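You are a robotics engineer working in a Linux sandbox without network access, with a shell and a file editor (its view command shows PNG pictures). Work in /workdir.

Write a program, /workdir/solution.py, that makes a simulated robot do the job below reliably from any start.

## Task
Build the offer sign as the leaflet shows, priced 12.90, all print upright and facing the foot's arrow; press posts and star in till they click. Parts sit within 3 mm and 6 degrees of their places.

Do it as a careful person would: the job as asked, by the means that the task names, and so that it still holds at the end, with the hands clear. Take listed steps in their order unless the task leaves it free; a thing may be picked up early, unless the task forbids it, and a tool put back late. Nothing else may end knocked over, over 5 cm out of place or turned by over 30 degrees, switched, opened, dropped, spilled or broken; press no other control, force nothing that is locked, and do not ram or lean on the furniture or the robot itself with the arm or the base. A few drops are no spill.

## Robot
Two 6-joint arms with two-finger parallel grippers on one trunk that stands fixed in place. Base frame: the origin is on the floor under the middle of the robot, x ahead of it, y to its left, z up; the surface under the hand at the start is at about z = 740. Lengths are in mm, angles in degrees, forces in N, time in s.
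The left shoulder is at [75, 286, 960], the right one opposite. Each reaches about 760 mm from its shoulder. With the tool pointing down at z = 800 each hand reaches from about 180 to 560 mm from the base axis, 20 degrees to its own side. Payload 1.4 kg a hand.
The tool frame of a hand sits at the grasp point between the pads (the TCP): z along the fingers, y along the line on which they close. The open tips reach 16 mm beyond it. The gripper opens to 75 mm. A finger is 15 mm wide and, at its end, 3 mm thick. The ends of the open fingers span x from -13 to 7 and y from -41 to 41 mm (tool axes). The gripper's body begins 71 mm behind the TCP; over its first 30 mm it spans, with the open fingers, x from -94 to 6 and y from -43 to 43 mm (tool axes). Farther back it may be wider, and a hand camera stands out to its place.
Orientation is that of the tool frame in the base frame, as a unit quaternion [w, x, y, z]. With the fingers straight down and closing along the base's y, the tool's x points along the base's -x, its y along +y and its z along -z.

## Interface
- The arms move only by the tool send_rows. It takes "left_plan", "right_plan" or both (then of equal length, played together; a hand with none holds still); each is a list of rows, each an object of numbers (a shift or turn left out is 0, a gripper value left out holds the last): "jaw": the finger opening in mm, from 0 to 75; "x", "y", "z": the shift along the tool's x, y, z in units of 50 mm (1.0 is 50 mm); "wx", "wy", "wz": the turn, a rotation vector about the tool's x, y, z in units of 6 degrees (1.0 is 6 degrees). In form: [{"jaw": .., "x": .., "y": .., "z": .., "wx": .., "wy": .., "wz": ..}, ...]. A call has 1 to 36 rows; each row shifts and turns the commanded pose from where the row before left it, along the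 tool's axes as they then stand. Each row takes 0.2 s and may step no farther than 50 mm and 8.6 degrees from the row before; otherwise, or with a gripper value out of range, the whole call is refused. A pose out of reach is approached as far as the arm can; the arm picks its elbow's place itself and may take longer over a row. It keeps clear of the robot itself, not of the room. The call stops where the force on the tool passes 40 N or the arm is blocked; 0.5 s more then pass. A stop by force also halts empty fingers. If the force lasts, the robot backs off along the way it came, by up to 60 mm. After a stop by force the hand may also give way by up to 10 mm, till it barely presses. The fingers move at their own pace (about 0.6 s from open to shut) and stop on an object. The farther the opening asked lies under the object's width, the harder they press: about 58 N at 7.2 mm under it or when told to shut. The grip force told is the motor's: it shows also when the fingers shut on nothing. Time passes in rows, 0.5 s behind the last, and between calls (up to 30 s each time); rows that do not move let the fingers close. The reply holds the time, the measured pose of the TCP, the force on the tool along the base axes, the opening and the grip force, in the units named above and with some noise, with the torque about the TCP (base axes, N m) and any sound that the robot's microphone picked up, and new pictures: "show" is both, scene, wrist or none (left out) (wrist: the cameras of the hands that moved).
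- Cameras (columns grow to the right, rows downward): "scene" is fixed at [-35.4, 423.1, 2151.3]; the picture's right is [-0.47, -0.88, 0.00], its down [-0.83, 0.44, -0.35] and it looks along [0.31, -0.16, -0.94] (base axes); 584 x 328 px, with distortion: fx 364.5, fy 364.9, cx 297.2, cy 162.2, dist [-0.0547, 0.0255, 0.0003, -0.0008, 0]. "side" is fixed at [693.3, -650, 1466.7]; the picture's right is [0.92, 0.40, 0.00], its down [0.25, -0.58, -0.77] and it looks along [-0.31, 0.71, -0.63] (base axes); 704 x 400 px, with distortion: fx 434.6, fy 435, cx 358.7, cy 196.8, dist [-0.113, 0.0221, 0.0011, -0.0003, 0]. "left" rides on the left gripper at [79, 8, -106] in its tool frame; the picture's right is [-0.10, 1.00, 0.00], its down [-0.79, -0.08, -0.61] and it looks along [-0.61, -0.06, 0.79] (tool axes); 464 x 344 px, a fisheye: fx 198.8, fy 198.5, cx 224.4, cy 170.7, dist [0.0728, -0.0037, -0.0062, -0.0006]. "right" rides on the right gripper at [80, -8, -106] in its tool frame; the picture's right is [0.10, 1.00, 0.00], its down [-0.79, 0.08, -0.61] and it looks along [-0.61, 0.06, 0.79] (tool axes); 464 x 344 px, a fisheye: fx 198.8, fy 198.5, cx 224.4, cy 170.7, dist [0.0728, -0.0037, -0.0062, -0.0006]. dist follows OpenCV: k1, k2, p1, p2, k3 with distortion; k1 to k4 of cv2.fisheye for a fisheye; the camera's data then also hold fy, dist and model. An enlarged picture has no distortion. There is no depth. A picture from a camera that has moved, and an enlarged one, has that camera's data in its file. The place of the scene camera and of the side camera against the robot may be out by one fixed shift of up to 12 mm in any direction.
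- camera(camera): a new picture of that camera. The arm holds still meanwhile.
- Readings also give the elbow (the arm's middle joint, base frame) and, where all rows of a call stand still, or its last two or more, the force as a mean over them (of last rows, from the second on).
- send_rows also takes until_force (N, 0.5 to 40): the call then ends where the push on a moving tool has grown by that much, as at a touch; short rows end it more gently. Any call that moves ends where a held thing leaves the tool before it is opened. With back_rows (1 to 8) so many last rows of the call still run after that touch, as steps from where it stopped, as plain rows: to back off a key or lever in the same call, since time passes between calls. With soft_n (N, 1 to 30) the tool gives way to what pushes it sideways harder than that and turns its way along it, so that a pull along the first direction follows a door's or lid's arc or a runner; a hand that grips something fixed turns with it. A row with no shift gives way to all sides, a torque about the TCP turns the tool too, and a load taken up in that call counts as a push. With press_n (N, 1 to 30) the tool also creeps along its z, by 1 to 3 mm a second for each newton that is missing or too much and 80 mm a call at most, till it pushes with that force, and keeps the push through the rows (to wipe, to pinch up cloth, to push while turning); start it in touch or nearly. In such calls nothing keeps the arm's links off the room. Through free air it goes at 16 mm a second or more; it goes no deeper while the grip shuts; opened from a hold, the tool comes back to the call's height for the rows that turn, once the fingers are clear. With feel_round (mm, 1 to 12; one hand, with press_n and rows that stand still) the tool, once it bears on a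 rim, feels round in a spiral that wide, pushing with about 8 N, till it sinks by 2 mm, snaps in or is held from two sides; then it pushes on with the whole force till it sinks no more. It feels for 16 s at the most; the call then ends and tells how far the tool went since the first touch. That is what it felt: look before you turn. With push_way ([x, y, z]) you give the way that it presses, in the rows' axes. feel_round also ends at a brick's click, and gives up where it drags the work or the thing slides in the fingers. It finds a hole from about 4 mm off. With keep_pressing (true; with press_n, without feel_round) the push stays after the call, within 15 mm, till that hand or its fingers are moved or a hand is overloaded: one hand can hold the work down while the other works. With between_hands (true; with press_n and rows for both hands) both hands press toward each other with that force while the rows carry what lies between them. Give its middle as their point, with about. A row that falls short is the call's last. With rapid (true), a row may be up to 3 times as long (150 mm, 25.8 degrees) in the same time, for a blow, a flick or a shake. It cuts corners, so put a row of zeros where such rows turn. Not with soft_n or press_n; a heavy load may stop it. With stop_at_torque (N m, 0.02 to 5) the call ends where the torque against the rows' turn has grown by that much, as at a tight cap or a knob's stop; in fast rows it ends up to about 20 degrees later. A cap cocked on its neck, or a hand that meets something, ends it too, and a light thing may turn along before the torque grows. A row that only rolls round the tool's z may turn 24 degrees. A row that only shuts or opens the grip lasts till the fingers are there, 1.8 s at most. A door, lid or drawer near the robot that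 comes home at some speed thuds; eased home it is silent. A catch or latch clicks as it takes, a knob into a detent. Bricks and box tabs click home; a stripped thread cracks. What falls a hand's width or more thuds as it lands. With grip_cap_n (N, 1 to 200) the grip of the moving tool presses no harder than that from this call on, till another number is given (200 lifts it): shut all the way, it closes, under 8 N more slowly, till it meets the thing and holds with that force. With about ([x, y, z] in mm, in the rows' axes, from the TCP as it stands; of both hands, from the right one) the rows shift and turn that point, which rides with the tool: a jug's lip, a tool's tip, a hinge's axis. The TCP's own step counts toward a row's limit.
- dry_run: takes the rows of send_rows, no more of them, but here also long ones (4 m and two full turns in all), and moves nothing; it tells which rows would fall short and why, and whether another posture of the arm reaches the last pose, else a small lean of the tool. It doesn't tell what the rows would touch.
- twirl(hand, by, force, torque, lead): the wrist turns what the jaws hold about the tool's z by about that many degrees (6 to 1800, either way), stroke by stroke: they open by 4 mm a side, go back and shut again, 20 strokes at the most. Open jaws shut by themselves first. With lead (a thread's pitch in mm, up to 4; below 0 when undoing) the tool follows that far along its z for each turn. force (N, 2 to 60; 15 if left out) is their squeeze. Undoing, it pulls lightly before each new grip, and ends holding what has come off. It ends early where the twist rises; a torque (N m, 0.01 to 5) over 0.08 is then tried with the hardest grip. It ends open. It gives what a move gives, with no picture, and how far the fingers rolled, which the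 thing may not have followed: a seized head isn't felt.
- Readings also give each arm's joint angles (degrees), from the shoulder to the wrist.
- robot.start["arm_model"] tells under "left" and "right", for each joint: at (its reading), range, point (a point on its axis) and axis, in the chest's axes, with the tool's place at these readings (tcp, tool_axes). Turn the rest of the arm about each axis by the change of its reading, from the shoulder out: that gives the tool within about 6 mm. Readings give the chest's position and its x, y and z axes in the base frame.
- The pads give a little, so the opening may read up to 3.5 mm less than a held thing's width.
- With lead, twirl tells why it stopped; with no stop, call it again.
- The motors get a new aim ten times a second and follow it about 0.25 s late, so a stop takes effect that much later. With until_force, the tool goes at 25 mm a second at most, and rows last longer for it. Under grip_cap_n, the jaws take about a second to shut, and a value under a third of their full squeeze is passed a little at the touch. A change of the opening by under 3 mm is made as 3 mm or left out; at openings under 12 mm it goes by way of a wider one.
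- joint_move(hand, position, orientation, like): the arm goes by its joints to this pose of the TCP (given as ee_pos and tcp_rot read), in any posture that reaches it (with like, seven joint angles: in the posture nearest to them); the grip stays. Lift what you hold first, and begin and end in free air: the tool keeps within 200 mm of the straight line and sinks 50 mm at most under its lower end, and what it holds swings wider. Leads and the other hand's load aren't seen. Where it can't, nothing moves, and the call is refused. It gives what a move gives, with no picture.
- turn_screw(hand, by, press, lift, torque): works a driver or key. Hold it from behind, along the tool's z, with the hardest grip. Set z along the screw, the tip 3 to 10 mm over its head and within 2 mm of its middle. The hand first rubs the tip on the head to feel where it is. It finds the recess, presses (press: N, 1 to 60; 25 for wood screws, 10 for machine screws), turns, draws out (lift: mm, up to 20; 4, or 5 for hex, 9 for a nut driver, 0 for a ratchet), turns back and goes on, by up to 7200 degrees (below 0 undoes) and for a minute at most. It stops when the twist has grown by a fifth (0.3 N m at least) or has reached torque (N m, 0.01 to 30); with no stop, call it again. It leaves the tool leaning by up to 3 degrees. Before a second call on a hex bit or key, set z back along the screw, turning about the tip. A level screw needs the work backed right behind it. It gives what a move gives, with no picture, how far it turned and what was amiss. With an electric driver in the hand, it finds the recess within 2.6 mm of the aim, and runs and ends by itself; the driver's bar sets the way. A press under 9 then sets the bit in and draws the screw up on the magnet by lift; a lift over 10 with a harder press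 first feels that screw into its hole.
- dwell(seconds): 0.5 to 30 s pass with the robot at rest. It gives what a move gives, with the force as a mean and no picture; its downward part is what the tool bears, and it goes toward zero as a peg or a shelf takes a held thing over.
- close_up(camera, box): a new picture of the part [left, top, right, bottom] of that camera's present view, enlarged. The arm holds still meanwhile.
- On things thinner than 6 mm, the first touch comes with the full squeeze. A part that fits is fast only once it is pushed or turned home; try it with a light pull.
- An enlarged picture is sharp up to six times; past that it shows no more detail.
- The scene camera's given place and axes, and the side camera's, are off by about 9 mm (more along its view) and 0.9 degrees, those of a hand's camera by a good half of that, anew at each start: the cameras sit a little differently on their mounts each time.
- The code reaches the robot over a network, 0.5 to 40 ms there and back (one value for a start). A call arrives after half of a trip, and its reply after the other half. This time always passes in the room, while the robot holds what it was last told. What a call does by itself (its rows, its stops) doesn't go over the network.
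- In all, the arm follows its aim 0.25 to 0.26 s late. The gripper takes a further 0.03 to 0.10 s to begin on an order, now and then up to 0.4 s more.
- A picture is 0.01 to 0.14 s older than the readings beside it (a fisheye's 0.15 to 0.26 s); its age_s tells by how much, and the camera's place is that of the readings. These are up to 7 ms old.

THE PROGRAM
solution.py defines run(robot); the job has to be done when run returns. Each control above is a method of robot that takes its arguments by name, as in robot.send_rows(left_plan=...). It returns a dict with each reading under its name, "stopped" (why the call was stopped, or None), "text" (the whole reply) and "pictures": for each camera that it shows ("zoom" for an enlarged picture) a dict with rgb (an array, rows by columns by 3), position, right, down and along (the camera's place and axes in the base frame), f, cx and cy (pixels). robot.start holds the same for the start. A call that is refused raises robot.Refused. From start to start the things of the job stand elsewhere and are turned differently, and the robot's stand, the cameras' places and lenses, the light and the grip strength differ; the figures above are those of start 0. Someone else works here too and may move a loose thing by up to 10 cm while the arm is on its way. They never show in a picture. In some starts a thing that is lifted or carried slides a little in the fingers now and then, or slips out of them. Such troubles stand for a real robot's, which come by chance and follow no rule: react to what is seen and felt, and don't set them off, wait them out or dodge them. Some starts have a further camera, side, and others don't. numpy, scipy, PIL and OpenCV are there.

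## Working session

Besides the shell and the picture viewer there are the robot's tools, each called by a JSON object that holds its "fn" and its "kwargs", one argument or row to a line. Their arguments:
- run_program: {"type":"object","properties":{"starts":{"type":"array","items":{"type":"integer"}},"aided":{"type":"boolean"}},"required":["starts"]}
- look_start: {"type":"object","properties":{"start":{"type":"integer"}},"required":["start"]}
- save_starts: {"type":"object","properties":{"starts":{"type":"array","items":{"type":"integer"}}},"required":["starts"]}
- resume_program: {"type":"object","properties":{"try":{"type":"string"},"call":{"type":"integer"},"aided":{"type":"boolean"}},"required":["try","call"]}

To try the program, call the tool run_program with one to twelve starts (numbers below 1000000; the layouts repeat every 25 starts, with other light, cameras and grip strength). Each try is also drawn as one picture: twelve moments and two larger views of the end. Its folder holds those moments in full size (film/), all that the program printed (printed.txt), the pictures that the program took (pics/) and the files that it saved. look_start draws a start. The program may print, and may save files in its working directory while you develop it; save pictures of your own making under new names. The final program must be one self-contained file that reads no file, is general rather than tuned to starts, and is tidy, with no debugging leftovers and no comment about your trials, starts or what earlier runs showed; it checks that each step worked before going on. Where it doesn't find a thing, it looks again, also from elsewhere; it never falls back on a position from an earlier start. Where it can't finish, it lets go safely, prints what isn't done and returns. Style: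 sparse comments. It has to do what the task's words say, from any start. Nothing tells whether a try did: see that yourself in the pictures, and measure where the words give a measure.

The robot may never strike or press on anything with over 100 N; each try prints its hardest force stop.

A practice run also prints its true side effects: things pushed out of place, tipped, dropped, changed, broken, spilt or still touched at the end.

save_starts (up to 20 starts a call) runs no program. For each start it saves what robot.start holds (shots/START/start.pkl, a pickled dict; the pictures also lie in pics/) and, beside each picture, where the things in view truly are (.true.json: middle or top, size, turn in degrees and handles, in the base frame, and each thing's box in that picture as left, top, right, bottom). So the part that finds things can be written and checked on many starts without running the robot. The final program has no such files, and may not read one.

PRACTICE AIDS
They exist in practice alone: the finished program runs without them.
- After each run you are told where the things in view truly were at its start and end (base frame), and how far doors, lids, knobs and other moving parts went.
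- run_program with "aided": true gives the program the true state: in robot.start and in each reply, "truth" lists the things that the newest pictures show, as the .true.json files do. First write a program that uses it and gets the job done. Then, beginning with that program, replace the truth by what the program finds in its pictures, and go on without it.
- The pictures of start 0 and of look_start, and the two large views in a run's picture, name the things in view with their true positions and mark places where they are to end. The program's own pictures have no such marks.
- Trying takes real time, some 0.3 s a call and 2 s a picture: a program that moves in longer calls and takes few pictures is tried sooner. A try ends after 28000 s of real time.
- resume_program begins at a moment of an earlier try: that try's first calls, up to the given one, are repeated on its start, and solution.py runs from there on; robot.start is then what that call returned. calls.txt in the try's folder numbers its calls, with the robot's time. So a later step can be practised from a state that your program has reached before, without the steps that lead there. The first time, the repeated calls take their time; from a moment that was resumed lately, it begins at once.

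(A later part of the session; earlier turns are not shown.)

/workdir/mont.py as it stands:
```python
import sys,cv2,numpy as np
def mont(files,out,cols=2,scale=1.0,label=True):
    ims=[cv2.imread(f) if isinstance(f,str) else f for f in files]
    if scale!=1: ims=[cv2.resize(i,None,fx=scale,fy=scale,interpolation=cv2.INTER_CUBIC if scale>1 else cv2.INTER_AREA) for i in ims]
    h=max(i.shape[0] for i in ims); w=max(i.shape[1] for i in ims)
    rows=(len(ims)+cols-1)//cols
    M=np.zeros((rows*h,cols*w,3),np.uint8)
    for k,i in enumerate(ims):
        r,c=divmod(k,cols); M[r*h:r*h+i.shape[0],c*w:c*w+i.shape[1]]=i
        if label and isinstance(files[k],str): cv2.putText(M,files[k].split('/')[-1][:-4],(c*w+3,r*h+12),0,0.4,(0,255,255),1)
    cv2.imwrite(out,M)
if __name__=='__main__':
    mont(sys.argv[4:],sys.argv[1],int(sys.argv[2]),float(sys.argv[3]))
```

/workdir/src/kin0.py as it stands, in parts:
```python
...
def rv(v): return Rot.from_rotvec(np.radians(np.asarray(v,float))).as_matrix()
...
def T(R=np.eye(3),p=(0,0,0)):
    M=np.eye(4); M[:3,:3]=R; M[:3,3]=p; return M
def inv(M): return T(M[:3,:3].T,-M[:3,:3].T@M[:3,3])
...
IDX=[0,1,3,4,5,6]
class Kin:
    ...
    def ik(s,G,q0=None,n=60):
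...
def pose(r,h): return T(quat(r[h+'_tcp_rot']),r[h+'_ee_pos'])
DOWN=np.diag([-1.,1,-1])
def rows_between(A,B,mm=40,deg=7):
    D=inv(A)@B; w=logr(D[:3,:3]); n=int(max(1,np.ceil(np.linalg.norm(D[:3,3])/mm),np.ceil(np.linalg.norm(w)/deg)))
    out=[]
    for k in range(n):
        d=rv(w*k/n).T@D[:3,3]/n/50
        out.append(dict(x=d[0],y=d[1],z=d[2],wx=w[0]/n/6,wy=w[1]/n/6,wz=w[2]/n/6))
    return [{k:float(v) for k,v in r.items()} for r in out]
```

```bash
cd /workdir; cat runs/004_start0/printed.txt | cut -c1-900
```

```text
zero t 0.7 err [0.1 0.  0. ] [0. 0. 0.] fk [0.12 0.23 0.24] F [-0.3, 0.8, 0.6] q [42.5 13.7 84.4 81.6 89.5 42.2] None
time_s: 0.7
left_ee_pos: [262.0, 72.9, 1001.0]
left_tcp_rot: [-0.001, 0.003, 1.0, -0.005]
left_ft_force: [-0.3, 0.8, 0.6]
left_mean force: [-0.09, 0.14, -0.1]
left_torque: [0.03, 0.03, -0.03]
left_gripper_width: 75.0
left_grasp_force: 0.1
left_joint angles: [42.5, 13.7, 0.0, 84.4, 81.6, 89.5, 42.2]
left_elbow: [121.2, 244.0, 1215.9]
right_ee_pos: [297.9, -151.4, 979.7]
right_tcp_rot: [0.002, -0.001, 1.0, 0.006]
right_ft_force: [-0.1, 0.3, 0.3]
right_mean force: [0.1, -0.13, -0.28]
right_torque: [0.0, -0.01, -0.02]
right_gripper_width: 75.0
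right_grasp_force: 0.0
right_joint angles: [27.5, 9.6, 0.0, 94.2, 75.7, 89.5, 27.5]
right_elbow: [117.0, -269.9, 1219.8]
left joints allow a turn about the tool's z of: [170.0, -70.0]
chest position: [0.3, 0.1, 960.1]
chest axes: [[1.0, 0.0, 0.0], [0.0, 1.0, 0.0], [0.0, 0.0, 1.0]]
dict_keys(['stopped', 'text', 'time_s', 'left_ee_pos', 'left_tcp_rot', 'left_ft_force', 'left_mean force', 'left_torque', 'left_gripper_width', 'left_grasp_force', 'left_joint angles', 'left_elbow', 'right_ee_pos', 'right_tcp_rot', 'right_ft_force', 'right_mean force', 'right_torque', 'right_gripper_width', 'right_grasp_force', 'right_joint angles', 'right_elbow', "left joints allow a turn about the tool's z of", 'chest position', 'chest axes', 'truth', 'pictures'])
zero t 1.4 err [0.1 0.  0. ] [0. 0. 0.] fk [0.12 0.23 0.24] F [0.1, -0.7, 0.3] q [42.5 13.7 84.4 81.6 89.5 42.2] None
zero t 2.2 err [0.1 0.  0. ] [0. 0. 0.] fk [0.12 0.23 0.24] F [0.1, 0.2, 0.1] q [42.5 13.7 84.4 81.6 89.5 42.2] None
zero t 2.9 err [0.1 0.  0. ] [0. 0. 0.] fk [0.12 0.23 0.24] F [0.3, -0.3, 0.0] q [42.5 13.7 84.4 81.6 89.5 42.2] None
big t 4.2 err [-4.4 -0.1  0.4] [0.   0.57 0.  ] fk [ 0.09  0.24 -0.35] F [-4.1, 1.4, -1.9] q [24.4 20.6 87.1 72.9 89.8 24.3] None
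zero t 4.9 err [-3.1  0.2  0.7] [0.   0.46 0.  ] fk [ 0.27 -0.03 -0.08] F [-3.4, 1.0, -1.2] q [24.3 20.7 86.8 72.9 89.8 24.2] None
zero t 5.6 err [-3.   0.2  0.7] [0.   0.46 0.  ] fk [ 0.43  0.47 -0.08] F [-2.8, 1.3, -1.0] q [24.2 20.7 86.8 72.9 89.8 24.2] None
zero t 6.3 err [-3.   0.2  0.7] [0.   0.46 0.  ] fk [ 0.43  0.47 -0.08] F [-3.8, 0.9, -0.9] q [24.2 20.7 86.8 72.9 89.8 24.2] None
ax0 1 t 7.1 err [-3.5  0.1  0.4] [0.   0.46 0.  ] fk [0.73 0.21 0.42] F [-5.5, 1.6, -2.2] q [24.2 20.8 86.6 72.9 89.8 24.2] None
ax0 1 t 7.8 err [-3.5 -0.4  0.3] [0.   0.46 0.  ] fk [0.13 0.53 0.27] F [-5.8, 2.5, -2.5] q [24.2 21.  86.4 73.  89.8 24.2] None
ax0 1 t 8.5 err [-2.8 -1.   1.1] [-0.23  0.23  0.  ] fk [0.43 0.23 0.24] F [-3.4, 1.6, -1.3] q [24.2 21.2 85.9 73.  89.8 24.2] None
ax0 1 t 9.2 err [-2.6 -0.8  0.9] [-0.23  0.11 -0.11] fk [0.66 0.09 0.03] F [-1.7, 0.9, 0.2] q [24.1 21.4 85.7 72.9 89.8 24.1] None
ax0 1 t 9.9 err [-3.6 -0.7  1. ] [-0.23  0.11 -0.11] fk [0.28 0.16 0.  ] F [-2.5, 1.0, -1.7] q [24.1 21.4 85.7 73.  89.8 24.1] None
ax0 1 t 10.6 err [-2.9 -1.2  0.8] [-0.23  0.11 -0.11] fk [0.42 0.62 0.06] F [-5.2, 1.7, -2.2] q [24.  21.7 85.3 73.  89.8 23.9] None
ax0 1 t 11.4 err [-2.3 -1.5  0.6] [-0.23  0.   -0.11] fk [-0.    0.4  -0.25] F [-2.6, 1.7, -0.9] q [24.  22.  85.  73.  89.8 23.9] None
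ax0 1 t 12.1 err [-2.8 -1.7  0.5] [-0.23  0.   -0.11] fk [0.29 0.25 0.05] F [-3.3, 1.8, -1.9] q [24.  22.1 84.8 73.  89.8 23.9] None
ax0 -1 t 12.8 err [-1.7 -1.4  0.5] [-0.23  0.   -0.11] fk [ 0.19 -0.05  0.05] F [-4.3, 1.0, -1.0] q [24.  22.1 84.8 73.  89.8 23.9] None
ax0 -1 t 13.5 err [-0.9 -1.6  0.6] [-0.23  0.   -0.11] fk [ 0.39  0.15 -0.05] F [-2.5, 0.4, -0.2] q [24.  22.1 84.8 73.  89.8 23.9] None
ax0 -1 t 14.2 err [ 0.2 -1.7  0.7] [-0.23 -0.11 -0.11] fk [ 0.29  0.25 -0.15] F [0.6, 0.6, -0.4] q [24.  22.1 84.8 73.  89.8 23.9] None
ax0 -1 t 14.9 err [ 1.3 -1.7  0.6] [-0.34 -0.11 -0.11] fk [ 0.19  0.25 -0.05] F [0.6, 0.0, 0.1] q [24.  22.1 84.8 73.  89.8 23.9] None
ax0 -1 t 15.7 err [ 1.8 -2.4  0.6] [-0.23 -0.11 -0.23] fk [0.42 0.36 0.05] F [2.4, -0.9, 1.1] q [24.1 22.  84.9 72.9 89.8 24. ] None
ax0 -1 t 16.4 err [ 1.  -1.4 -0.8] [-0.11  0.34 -0.23] fk [0.62 0.15 0.41] F [2.8, -2.3, 1.7] q [24.1 22.  85.2 73.  89.8 23.9] None
ax0 -1 t 17.1 err [ 1.5 -1.5 -1.2] [ 0.    0.34 -0.23] fk [0.04 0.03 0.08] F [3.9, -2.3, 1.4] q [24.2 22.  85.4 73.  89.8 24. ] None
ax0 -1 t 17.8 err [ 0.7 -0.7 -2.4] [ 0.11  0.69 -0.23] fk [ 0.2  -0.03 -0.08] F [3.5, -1.8, 0.9] q [24.2 21.9 85.9 72.9 89.8 24. ] None
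ax1 1 t 18.5 err [ 0.4 -1.2 -2.5] [ 0.11  0.69 -0.23] fk [-0.04  0.33 -0.17] F [3.4, -2.2, 0.8] q [24.1 21.8 86.1 72.9 89.8 24. ] None
ax1 1 t 19.2 err [ 0.2 -1.4 -2.5] [ 0.11  0.8  -0.11] fk [ 0.41  0.12 -0.08] F [3.1, -0.9, 1.5] q [24.  21.7 86.2 72.8 89.8 23.9] None
ax1 1 t 19.9 err [-0.2 -2.  -2.6] [ 0.11  0.8  -0.11] fk [ 0.01  0.08 -0.17] F [4.0, -2.0, 0.7] q [24.  21.6 86.4 72.8 89.8 23.9] None
ax1 1 t 20.7 err [-0.1 -2.1 -2.1] [ 0.11  0.69 -0.11] fk [ 0.45  0.33 -0.14] F [1.7, -1.1, 1.4] q [23.8 21.5 86.4 72.8 89.8 23.7] None
ax1 1 t 21.4 err [ 0.3 -2.  -2.3] [ 0.11  0.69 -0.11] fk [-0.09 -0.01  0.23] F [2.5, -2.2, 0.9] q [23.7 21.4 86.5 72.8 89.8 23.6] None
ax1 1 t 22.1 err [ 0.3 -1.9 -2.4] [ 0.11  0.69 -0.11] fk [ 0.01  0.16 -0.03] F [6.0, -2.4, 1.5] q [23.5 21.4 86.6 72.8 89.8 23.5] None
ax1 1 t 22.8 err [ 0.2 -2.7 -2.6] [ 0.11  0.8  -0.11] fk [ 0.11 -0.04  0.17] F [3.0, -2.4, 0.6] q [23.5 21.4 86.6 72.8 89.8 23.5] None
ax1 1 t 23.5 err [ 0.2 -2.7 -2.7] [ 0.11  0.8  -0.11] fk [-0.06 -0.2  -0.01] F [3.9, -2.3, 1.6] q [23.4 21.3 86.8 72.7 89.8 23.3] None
ax1 -1 t 24.2 err [ 0.  -1.8 -2.7] [ 0.23  0.8  -0.11] fk [ 0.14 -0.1  -0.01] F [2.9, -1.8, 1.1] q [23.4 21.3 86.8 72.7 89.8 23.3] None
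ax1 -1 t 25.0 err [ 0.  -0.8 -2.7] [ 0.23  0.8  -0.11] fk [ 0.14 -0.1  -0.01] F [2.2, -2.5, -0.1] q [23.4 21.3 86.8 72.7 89.8 23.3] None
ax1 -1 t 25.7 err [-0.4 -0.5 -2.7] [ 0.23  0.8  -0.23] fk [ 0.29  0.1  -0.01] F [2.0, -0.7, 0.1] q [23.5 21.3 86.8 72.7 89.8 23.3] None
ax1 -1 t 26.4 err [-0.4 -0.5 -2.9] [ 0.11  0.8  -0.34] fk [ 0.16 -0.16  0.12] F [3.4, -1.2, 0.8] q [23.7 21.3 86.8 72.6 89.8 23.4] None
ax1 -1 t 27.1 err [-0.6  0.7 -2.8] [ 0.23  0.92 -0.34] fk [ 0.21  0.32 -0.44] F [-2.2, 1.4, -1.3] q [23.6 21.4 86.8 72.7 89.8 23.4] None
ax1 -1 t 27.8 err [-0.6  1.4 -2.8] [ 0.11  0.8  -0.34] fk [-0.02  0.11  0.09] F [1.0, 0.7, -1.2] q [23.7 21.3 86.8 72.7 89.8 23.4] None
ax1 -1 t 28.5 err [-1.1  1.5 -2.8] [ 0.11  0.8  -0.34] fk [-0.04 -0.15  0.09] F [-0.2, 0.6, -1.6] q [23.9 21.3 86.8 72.7 89.8 23.6] None
ax1 -1 t 29.2 err [-1.1  2.5 -2.7] [ 0.11  0.8  -0.34] fk [ 0.38 -0.34  0.36] F [-2.0, 0.9, -1.0] q [23.9 21.3 86.7 72.7 89.8 23.6] None
ax2 1 t 30.0 err [-0.7  1.1 -2.5] [ 0.11  0.57 -0.34] fk [ 0.16  0.29 -0.04] F [-1.3, 2.0, -1.7] q [24.  21.3 86.5 72.8 89.8 23.7] None
ax2 1 t 30.7 err [-1.1  1.3 -3.2] [ 0.11  0.69 -0.34] fk [ 0.18  0.26 -0.26] F [2.7, -0.7, -1.0] q [24.  21.3 86.5 72.9 89.8 23.7] None
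ax2 1 t 31.4 err [-0.8  1.  -3.2] [ 0.11  0.57 -0.34] fk [0.75 0.17 0.34] F [-2.0, 1.2, -2.1] q [24.  21.3 86.1 73.1 89.8 23.7] None
ax2 1 t 32.1 err [-0.8  1.  -4.1] [ 0.11  0.57 -0.34] fk [0.37 0.34 0.32] F [-0.2, 2.1, -1.6] q [24.  21.3 86.1 73.2 89.8 23.7] None
ax2 1 t 32.8 err [-0.8  0.9 -4.5] [ 0.11  0.69 -0.34] fk [0.01 0.6  0.23] F [-1.3, 0.8, -2.7] q [24.  21.3 86.  73.4 89.8 23.7] None
ax2 1 t 33.5 err [-1.1  1.  -5.1] [ 0.11  0.8  -0.34] fk [0.33 0.49 0.27] F [-0.7, 0.8, -2.4] q [24.  21.3 85.9 73.5 89.8 23.7] None
ax2 1 t 34.3 err [-0.7  0.8 -4. ] [ 0.11  0.57 -0.34] fk [ 0.17 -0.04  0.29] F [-1.8, 1.7, -1.3] q [24.1 21.3 85.4 73.9 89.8 23.7] None
ax2 1 t 35.0 err [-0.8  1.  -4. ] [ 0.11  0.69 -0.34] fk [ 0.31 -0.26  0.17] F [-0.6, 0.6, -2.0] q [24.1 21.3 85.2 74.1 89.8 23.7] None
ax2 -1 t 35.7 err [-0.8  0.9 -3. ] [ 0.11  0.69 -0.34] fk [ 0.31 -0.16  0.17] F [-0.8, 0.5, -2.2] q [24.1 21.3 85.2 74.1 89.8 23.7] None
ax2 -1 t 36.4 err [-0.3  1.  -2.1] [ 0.11  0.57 -0.34] fk [ 0.05  0.26 -0.17] F [0.5, -0.5, 0.1] q [24.  21.3 85.3 74.  89.8 23.7] None
ax2 -1 t 37.1 err [-0.3  0.7 -1.2] [ 0.    0.57 -0.34] fk [-0.21 -0.02 -0.07] F [1.6, 0.0, -0.1] q [24.1 21.3 85.3 74.  89.8 23.8] None
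ax2 -1 t 37.8 err [ 0.   0.6 -0.2] [ 0.    0.46 -0.34] fk [ 0.13  0.49 -0.14] F [3.5, -0.7, 0.7] q [24.  21.3 85.3 73.9 89.8 23.7] None
ax2 -1 t 38.6 err [ 0.   0.3 -0.3] [ 0.    0.46 -0.34] fk [ 0.61 -0.05  0.37] F [0.6, 0.1, 0.6] q [24.1 21.3 85.4 73.6 89.8 23.7] None
ax2 -1 t 39.3 err [0.3 0.  0.2] [-0.11  0.46 -0.34] fk [0.67 0.01 0.36] F [1.3, 0.2, 1.6] q [24.1 21.3 85.5 73.4 89.8 23.8] None
ax2 -1 t 40.0 err [0.8 0.5 1.3] [-0.11  0.34 -0.34] fk [0.44 0.09 0.26] F [2.3, -0.6, 1.4] q [24.  21.3 85.5 73.4 89.8 23.7] None
ax2 -1 t 40.7 err [0.6 0.2 0.4] [-0.11  0.34 -0.34] fk [-0.12  0.03  0.04] F [3.0, -0.1, 0.5] q [24.1 21.3 86.  73.  89.8 23.8] None
{'stopped': None, 'text': 'left hand would fall short: row 1 (row 1: joint 4 at its end (1 is at the shoulder); short by 298.0 mm and 0.0 degrees; no clear posture reaches the last pose from here)', 'left hand would fall short': 'row 1 (row 1: joint 4 at its end (1 is at the shoulder); short by 298.0 mm and 0.0 degrees; no clear posture reaches the last pose from here)', 'truth': [{'name': 'sign foot', 'centre': [600.0, -85.0, 757.0], 'size': [260.0, 90.0, 34.0], 'yaw': -161.0, 'tilt': 0, 'foot_top_z': [740.0, 774.0]}, {'name': 'name slat', 'centre': [457.0, 279.0, 769.0], 'size': [199.0, 5.0, 42.0], 'yaw': -62.0, 'tilt': 0, 'foot_top_z': [748.0, 790.0]}, {'name': 'header slat', 'centre': [506.0, 306.0, 769.0], 'size': [199.0, 5.0, 42.0], 'yaw': -62.0, 'tilt': 0, 'foot_top_z': [748.0, 790.0]}, {'name': 'price cassette', 'centre': [270.0, 434.0, 778.0], 'size': [199.0, 18.0, 76.0], 'yaw':
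0.54 times; it has an f, cx and cy of its own {'position': array([ 272.3,  159.1, 1056.7]), 'right': array([ 0.1 ,  0.99, -0.  ]), 'down': array([ 0.79, -0.08,  0.61]), 'along': array([ 0.6 , -0.06, -0.79]), 'f': 108.2, 'cx': 231.8, 'cy': 231.8, 'age_s': 0.202}
1.41 times; it has an f, cx and cy of its own {'position': array([ 272.3,  159.1, 1056.7]), 'right': array([ 0.1 ,  0.99, -0.  ]), 'down': array([ 0.79, -0.08,  0.61]), 'along': array([ 0.6 , -0.06, -0.79]), 'f': 280.3, 'cx': 601.0, 'cy': 601.0, 'age_s': 0.202}
3.85 times; it has an f, cx and cy of its own {'position': array([ 272.3,  159.1, 1056.7]), 'right': array([ 0.1 ,  0.99, -0.  ]), 'down': array([ 0.79, -0.08,  0.61]), 'along': array([ 0.6 , -0.06, -0.79]), 'f': 766.2, 'cx': 200.1, 'cy': 226.5, 'age_s': 0.222}
1.22 times; it has an f, cx and cy of its own {'position': array([ 272.3,  159.1, 1056.7]), 'right': array([ 0.1 ,  0.99, -0.  ]), 'down': array([ 0.79, -0.08,  0.61]), 'along': array([ 0.6 , -0.06, -0.79]), 'f': 243.5, 'cx': 176.9, 'cy': 302.5, 'age_s': 0.208}
taken {'position': array([ 272.3,  159.1, 1056.7]), 'right': array([ 0.1 ,  0.99, -0.  ]), 'down': array([ 0.79, -0.08,  0.61]), 'along': array([ 0.6 , -0.06, -0.79]), 'f': 198.8, 'cx': 224.4, 'cy': 170.7, 'fy': 198.5, 'dist': array([ 0.07, -0.  , -0.01, -0.  ]), 'model': 'fisheye', 'age_s': 0.218}
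```

```bash
cd /workdir; ls runs/004_start0/pics/ | grep png; python3 mont.py v/a.png 3 1.2 runs/004_start0/pics/*zoom.png $(ls runs/004_start0/pics/*left.png | tail -1)
```

```text
000_left.png
000_right.png
000_scene.png
000_side.png
066_zoom.png
067_zoom.png
068_zoom.png
069_zoom.png
070_left.png
```

View /workdir/v/a.png

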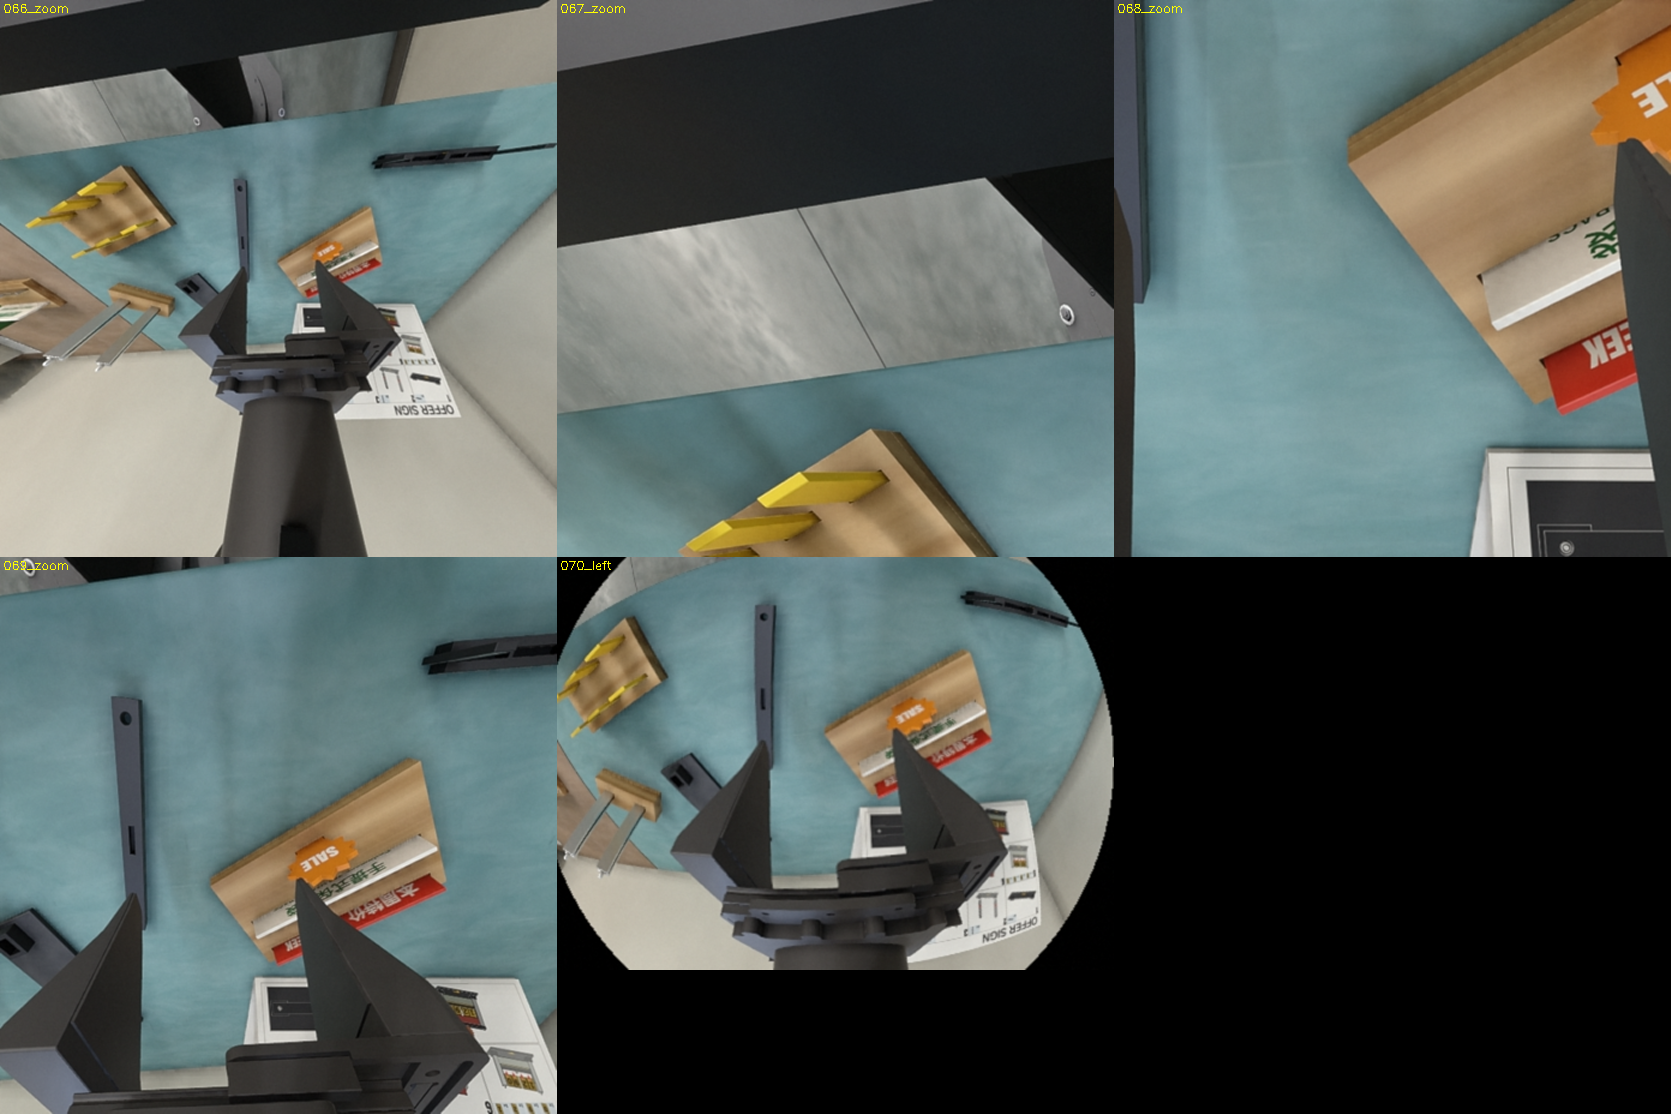

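```bash
cd /workdir; cat > src/exp0.py <<'E'
import cv2
def tool(yaw,pitch=0,roll=0):
    # yaw 0: camera on the robot's side; pitch>0: fingers lean away from the camera side
    return rv([0,0,yaw])@rv([0,-pitch,0])@rv([roll,0,0])@DOWN
def px(pic,P):
    d=(np.atleast_2d(P)-pic['position'])@np.array([pic['right'],pic['down'],pic['along']]).T
    x=d[:,:2]/d[:,2:]; r=np.linalg.norm(x,axis=1,keepdims=True)+1e-9
    if pic.get('model')=='fisheye':
        t=np.arctan(r); k=pic['dist']; x=x/r*t*(1+k[0]*t**2+k[1]*t**4+k[2]*t**6+k[3]*t**8)
    elif 'dist' in pic:
        k=pic['dist']; x=x*(1+k[0]*r**2+k[1]*r**4)
    return x*pic['f']+[pic['cx'],pic['cy']]
class X:
    def __init__(s,robot):
        s.robot=robot; s.r=robot.start; s.C={h:pose(s.r,h) for h in('left','right')}; s.K={h:Kin(s.r,h) for h in s.C}; s.log=[]
        s.base=dict(robot.start['pictures'])
        s.cam={h:inv(s.C[h])@T(np.array([s.base[h][k] for k in('right','down','along')]).T,s.base[h]['position']) for h in s.C}
    def go(s,h,G,jaw=None,mm=40,deg=7,**kw):
        q,e=s.K[h].ik(G,np.array(s.r[h+'_joint angles'])[IDX])
        if e>1: print('unreachable',h,G[:3,3],q,e); return
        rows=rows_between(s.C[h],G,mm,deg)
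        if jaw is not None: rows[0]['jaw']=jaw
        while rows:
            s.r=s.robot.send_rows(**{h+'_plan':rows[:36]},**kw); rows=rows[36:]
            if s.r['stopped']: print('STOP',s.r['stopped']); break
        s.C[h]=G
    def zoom(s,cam,P,rad,tag):
        pic=dict(s.base[cam])
        if cam in s.C:
            M=pose(s.r,cam)@s.cam[cam]; pic.update(position=M[:3,3],right=M[:3,0],down=M[:3,1],along=M[:3,2])
        P=np.array(P,float); u=px(pic,P+rad*np.r_[np.eye(3),-np.eye(3)])
        H,W=pic['rgb'].shape[:2]
        b=np.clip(np.r_[u.min(0),u.max(0)],0,[W,H,W,H])
        try: r=s.robot.close_up(camera=cam,box=[int(round(v)) for v in b])
        except s.robot.Refused as e: print('refused',tag,b,e); return
        p=r['pictures']['zoom']; s.log.append((tag,cam,p,{k:v for k,v in s.r.items() if k not in('pictures','text')}))
        cv2.imwrite(f'z_{len(s.log):02d}_{tag}.png',p['rgb'][:,:,::-1]); return p
    def save(s): pickle.dump(s.log,open('log.pkl','wb'))
E
cat src/kin0.py src/exp0.py > solution.py; cat >> solution.py <<'E'
def run(robot):
    x=X(robot)
    x.go('right',T(tool(0),(300,-400,1000)))
    for yaw in (0,-45,-90):
        x.go('left',T(tool(yaw),(400,0,900)),jaw=75 if yaw else 0)
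        x.zoom('side',(420,0,990),120,f'grip{yaw}')
    x.go('left',T(tool(-90),(400,50,900)),jaw=0)
    x.go('right',T(tool(90,50),(400,-150,900)))
    x.zoom('right',(400,50,980),110,'grip_r')
    x.go('left',T(tool(0),(400,50,900)))
    x.zoom('right',(400,50,980),110,'grip_r')
    x.zoom('right',(400,50,930),50,'grip_r')
    x.go('left',T(tool(-45),(400,50,900)))
    x.zoom('right',(400,50,980),110,'grip_r')
    x.go('right',T(tool(45,20),(350,-200,1000)))
    x.go('right',T(tool(0),(300,-400,1000)))
    x.go('left',T(tool(0),(300,200,1000)),jaw=75)
    x.zoom('side',(600,-85,757),110,'foot')
    x.zoom('side',(500,-119,770),25,'sock')
    x.zoom('side',(699,-51,770),25,'sock')
    x.zoom('side',(521,-327,935),20,'post')
    x.zoom('side',(563,-258,935),20,'post')
    # cassette
    x.go('left',T(tool(0),(350,434,900)))
    x.zoom('left',(270,434,760),110,'cas');x.zoom('left',(270,480,760),45,'cas');x.zoom('left',(270,390,760),45,'cas')
    x.go('left',T(tool(0),(280,434,880)))
    x.zoom('left',(270,434,760),110,'cas');x.zoom('left',(270,500,770),45,'cas');x.zoom('left',(270,434,760),30,'cas')
    x.go('left',T(tool(28,20),(380,240,880)))
    x.zoom('left',(409,253,790),45,'star');x.zoom('left',(457,279,790),100,'slat')
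    x.go('left',T(tool(0),(400,150,900)))
    x.go('left',T(tool(-12),(460,50,830)))
    x.zoom('left',(384,67,758),30,'rail');x.zoom('left',(384,67,758),125,'rail')
    x.go('left',T(tool(-12),(370,70,830)))
    x.zoom('left',(281,89,758),20,'rail')
    x.go('left',T(tool(0),(300,200,1000)))
    x.go('right',T(tool(19,15),(400,-200,1000)))
    x.go('right',T(tool(19,15),(560,-98,860)))
    x.zoom('right',(500,-119,774),25,'sock')
    x.zoom('right',(600,-85,750),120,'foot')
    x.go('right',T(tool(19,30),(480,-120,1000)))
    x.go('right',T(tool(0,35),(560,-300,1010)))
    x.zoom('right',(521,-327,935),20,'post');x.zoom('right',(563,-258,935),20,'post')
    x.go('right',T(tool(0,35),(620,-300,1010)))
    x.zoom('right',(521,-327,935),20,'post');x.zoom('right',(563,-258,935),20,'post')
    x.save()
E
```

```text
(no output)
```

{"fn": "run_program", "kwargs": {
  "starts": [0]
}}

```text
start 0: the program ran to its end; ended at 40 s after 51 calls; force stops 0; side effects: none; picture: runs/005_start0/film.png
truly, at the start (base frame, mm): sign foot middle [600.0, -85.0, 757.0], turned -161.0 degrees; name slat middle [457.0, 279.0, 769.0], turned -62.0 degrees; header slat middle [506.0, 306.0, 769.0], turned -62.0 degrees; price cassette middle [270.0, 434.0, 778.0], turned -92.0 degrees; figure nine tile middle [259.0, -129.0, 780.0], turned -76.0 degrees; figure one tile middle [293.0, -265.0, 780.0], turned -76.0 degrees; figure zero tile middle [321.0, -113.0, 780.0], turned -76.0 degrees; figure two tile middle [338.0, -181.0, 780.0], turned -76.0 degrees; top rail middle [384.0, 67.0, 749.0], turned -12.0 degrees; sign post middle [521.0, -327.0, 846.0], turned -121.0 degrees; sign post middle [563.0, -258.0, 846.0], turned -121.0 degrees; sale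 star middle [409.0, 253.0, 788.0], turned -62.0 degrees; figure five tile middle [276.0, -197.0, 780.0], turned -76.0 degrees; figure seven tile middle [355.0, -249.0, 780.0], turned -76.0 degrees; tile block middle [307.0, -189.0, 751.0], turned -76.0 degrees; post block middle [542.0, -292.0, 757.0], turned -121.0 degrees
truly, at the end (base frame, mm): sign foot middle [600.0, -85.0, 757.0], turned -161.0 degrees; name slat middle [457.0, 279.0, 769.0], turned -62.0 degrees; header slat middle [506.0, 306.0, 769.0], turned -62.0 degrees; price cassette middle [270.0, 434.0, 778.0], turned -92.0 degrees; figure nine tile middle [259.0, -129.0, 780.0], turned -76.0 degrees; figure one tile middle [293.0, -265.0, 780.0], turned -76.0 degrees; figure zero tile middle [321.0, -113.0, 780.0], turned -76.0 degrees; figure two tile middle [338.0, -181.0, 780.0], turned -76.0 degrees; top rail middle [384.0, 67.0, 749.0], turned -12.0 degrees; sign post middle [521.0, -327.0, 846.0], turned -121.0 degrees; sign post middle [563.0, -258.0, 846.0], turned -121.0 degrees; sale star middle [409.0, 253.0, 788.0], turned -62.0 degrees; post block middle [542.0, -292.0, 757.0], turned -121.0 degrees; slat block middle [457.0, 279.0, 750.0], turned -62.0 degrees; figure seven tile middle [355.0, -249.0, 780.0], turned -76.0 degrees; tile block middle [307.0, -189.0, 751.0], turned -76.0 degrees
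unreachable right [560. -98. 860.] [22.   71.18 19.43 74.19 90.77  2.9 ] 2.9285446861966964
refused post [153.87   0.   237.07   0.  ] the box must be [left, top, right, bottom]
```

```bash
cd /workdir; d=$(ls -d runs/* | tail -1); ls $d $d/*/ | head -70 | tr '\n' ' '; cat $d/printed.txt | cut -c1-300
```

```text
runs/005_start0: calls.txt film film.png log.pkl pics printed.txt solution.py z_01_grip0.png z_02_grip-45.png z_03_grip-90.png z_04_grip_r.png z_05_grip_r.png z_06_grip_r.png z_07_grip_r.png z_08_foot.png z_09_sock.png z_10_sock.png z_11_post.png z_12_post.png z_13_cas.png z_14_cas.png z_15_cas.png z_16_cas.png z_17_cas.png z_18_cas.png z_19_star.png z_20_slat.png z_21_rail.png z_22_rail.png z_23_rail.png z_24_sock.png z_25_foot.png z_26_post.png z_27_post.png z_28_post.png  runs/005_start0/film/: 00_0s.png 01_5s.png 02_5s.png 03_12s.png 04_17s.png 05_17s.png 06_24s.png 07_24s.png 08_30s.png 09_36s.png 10_36s.png 11_40s.png  runs/005_start0/pics/: 000_left.json 000_left.png 000_right.json 000_right.png 000_scene.json 000_scene.png 000_side.json 000_side.png 003_zoom.json 003_zoom.png 006_zoom.json 006_zoom.png 008_zoom.json 008_zoom.png 012_zoom.json 012_zoom.png 014_zoom.json 014_zoom.png unreachable right [560. -98. 860.] [22.   71.18 19.43 74.19 90.77  2.9 ] 2.9285446861966964
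refused post [153.87   0.   237.07   0.  ] the box must be [left, top, right, bottom]
```

```bash
cd /workdir; d=runs/005_start0; python3 mont.py v/a.png 3 1.0 $d/z_0[1-7]*.png $d/z_09* $d/z_11*; python3 mont.py v/b.png 4 1.0 $d/z_1[3-9]*.png $d/z_2[1346]*.png $d/z_28*
```

```text
(no output)
```

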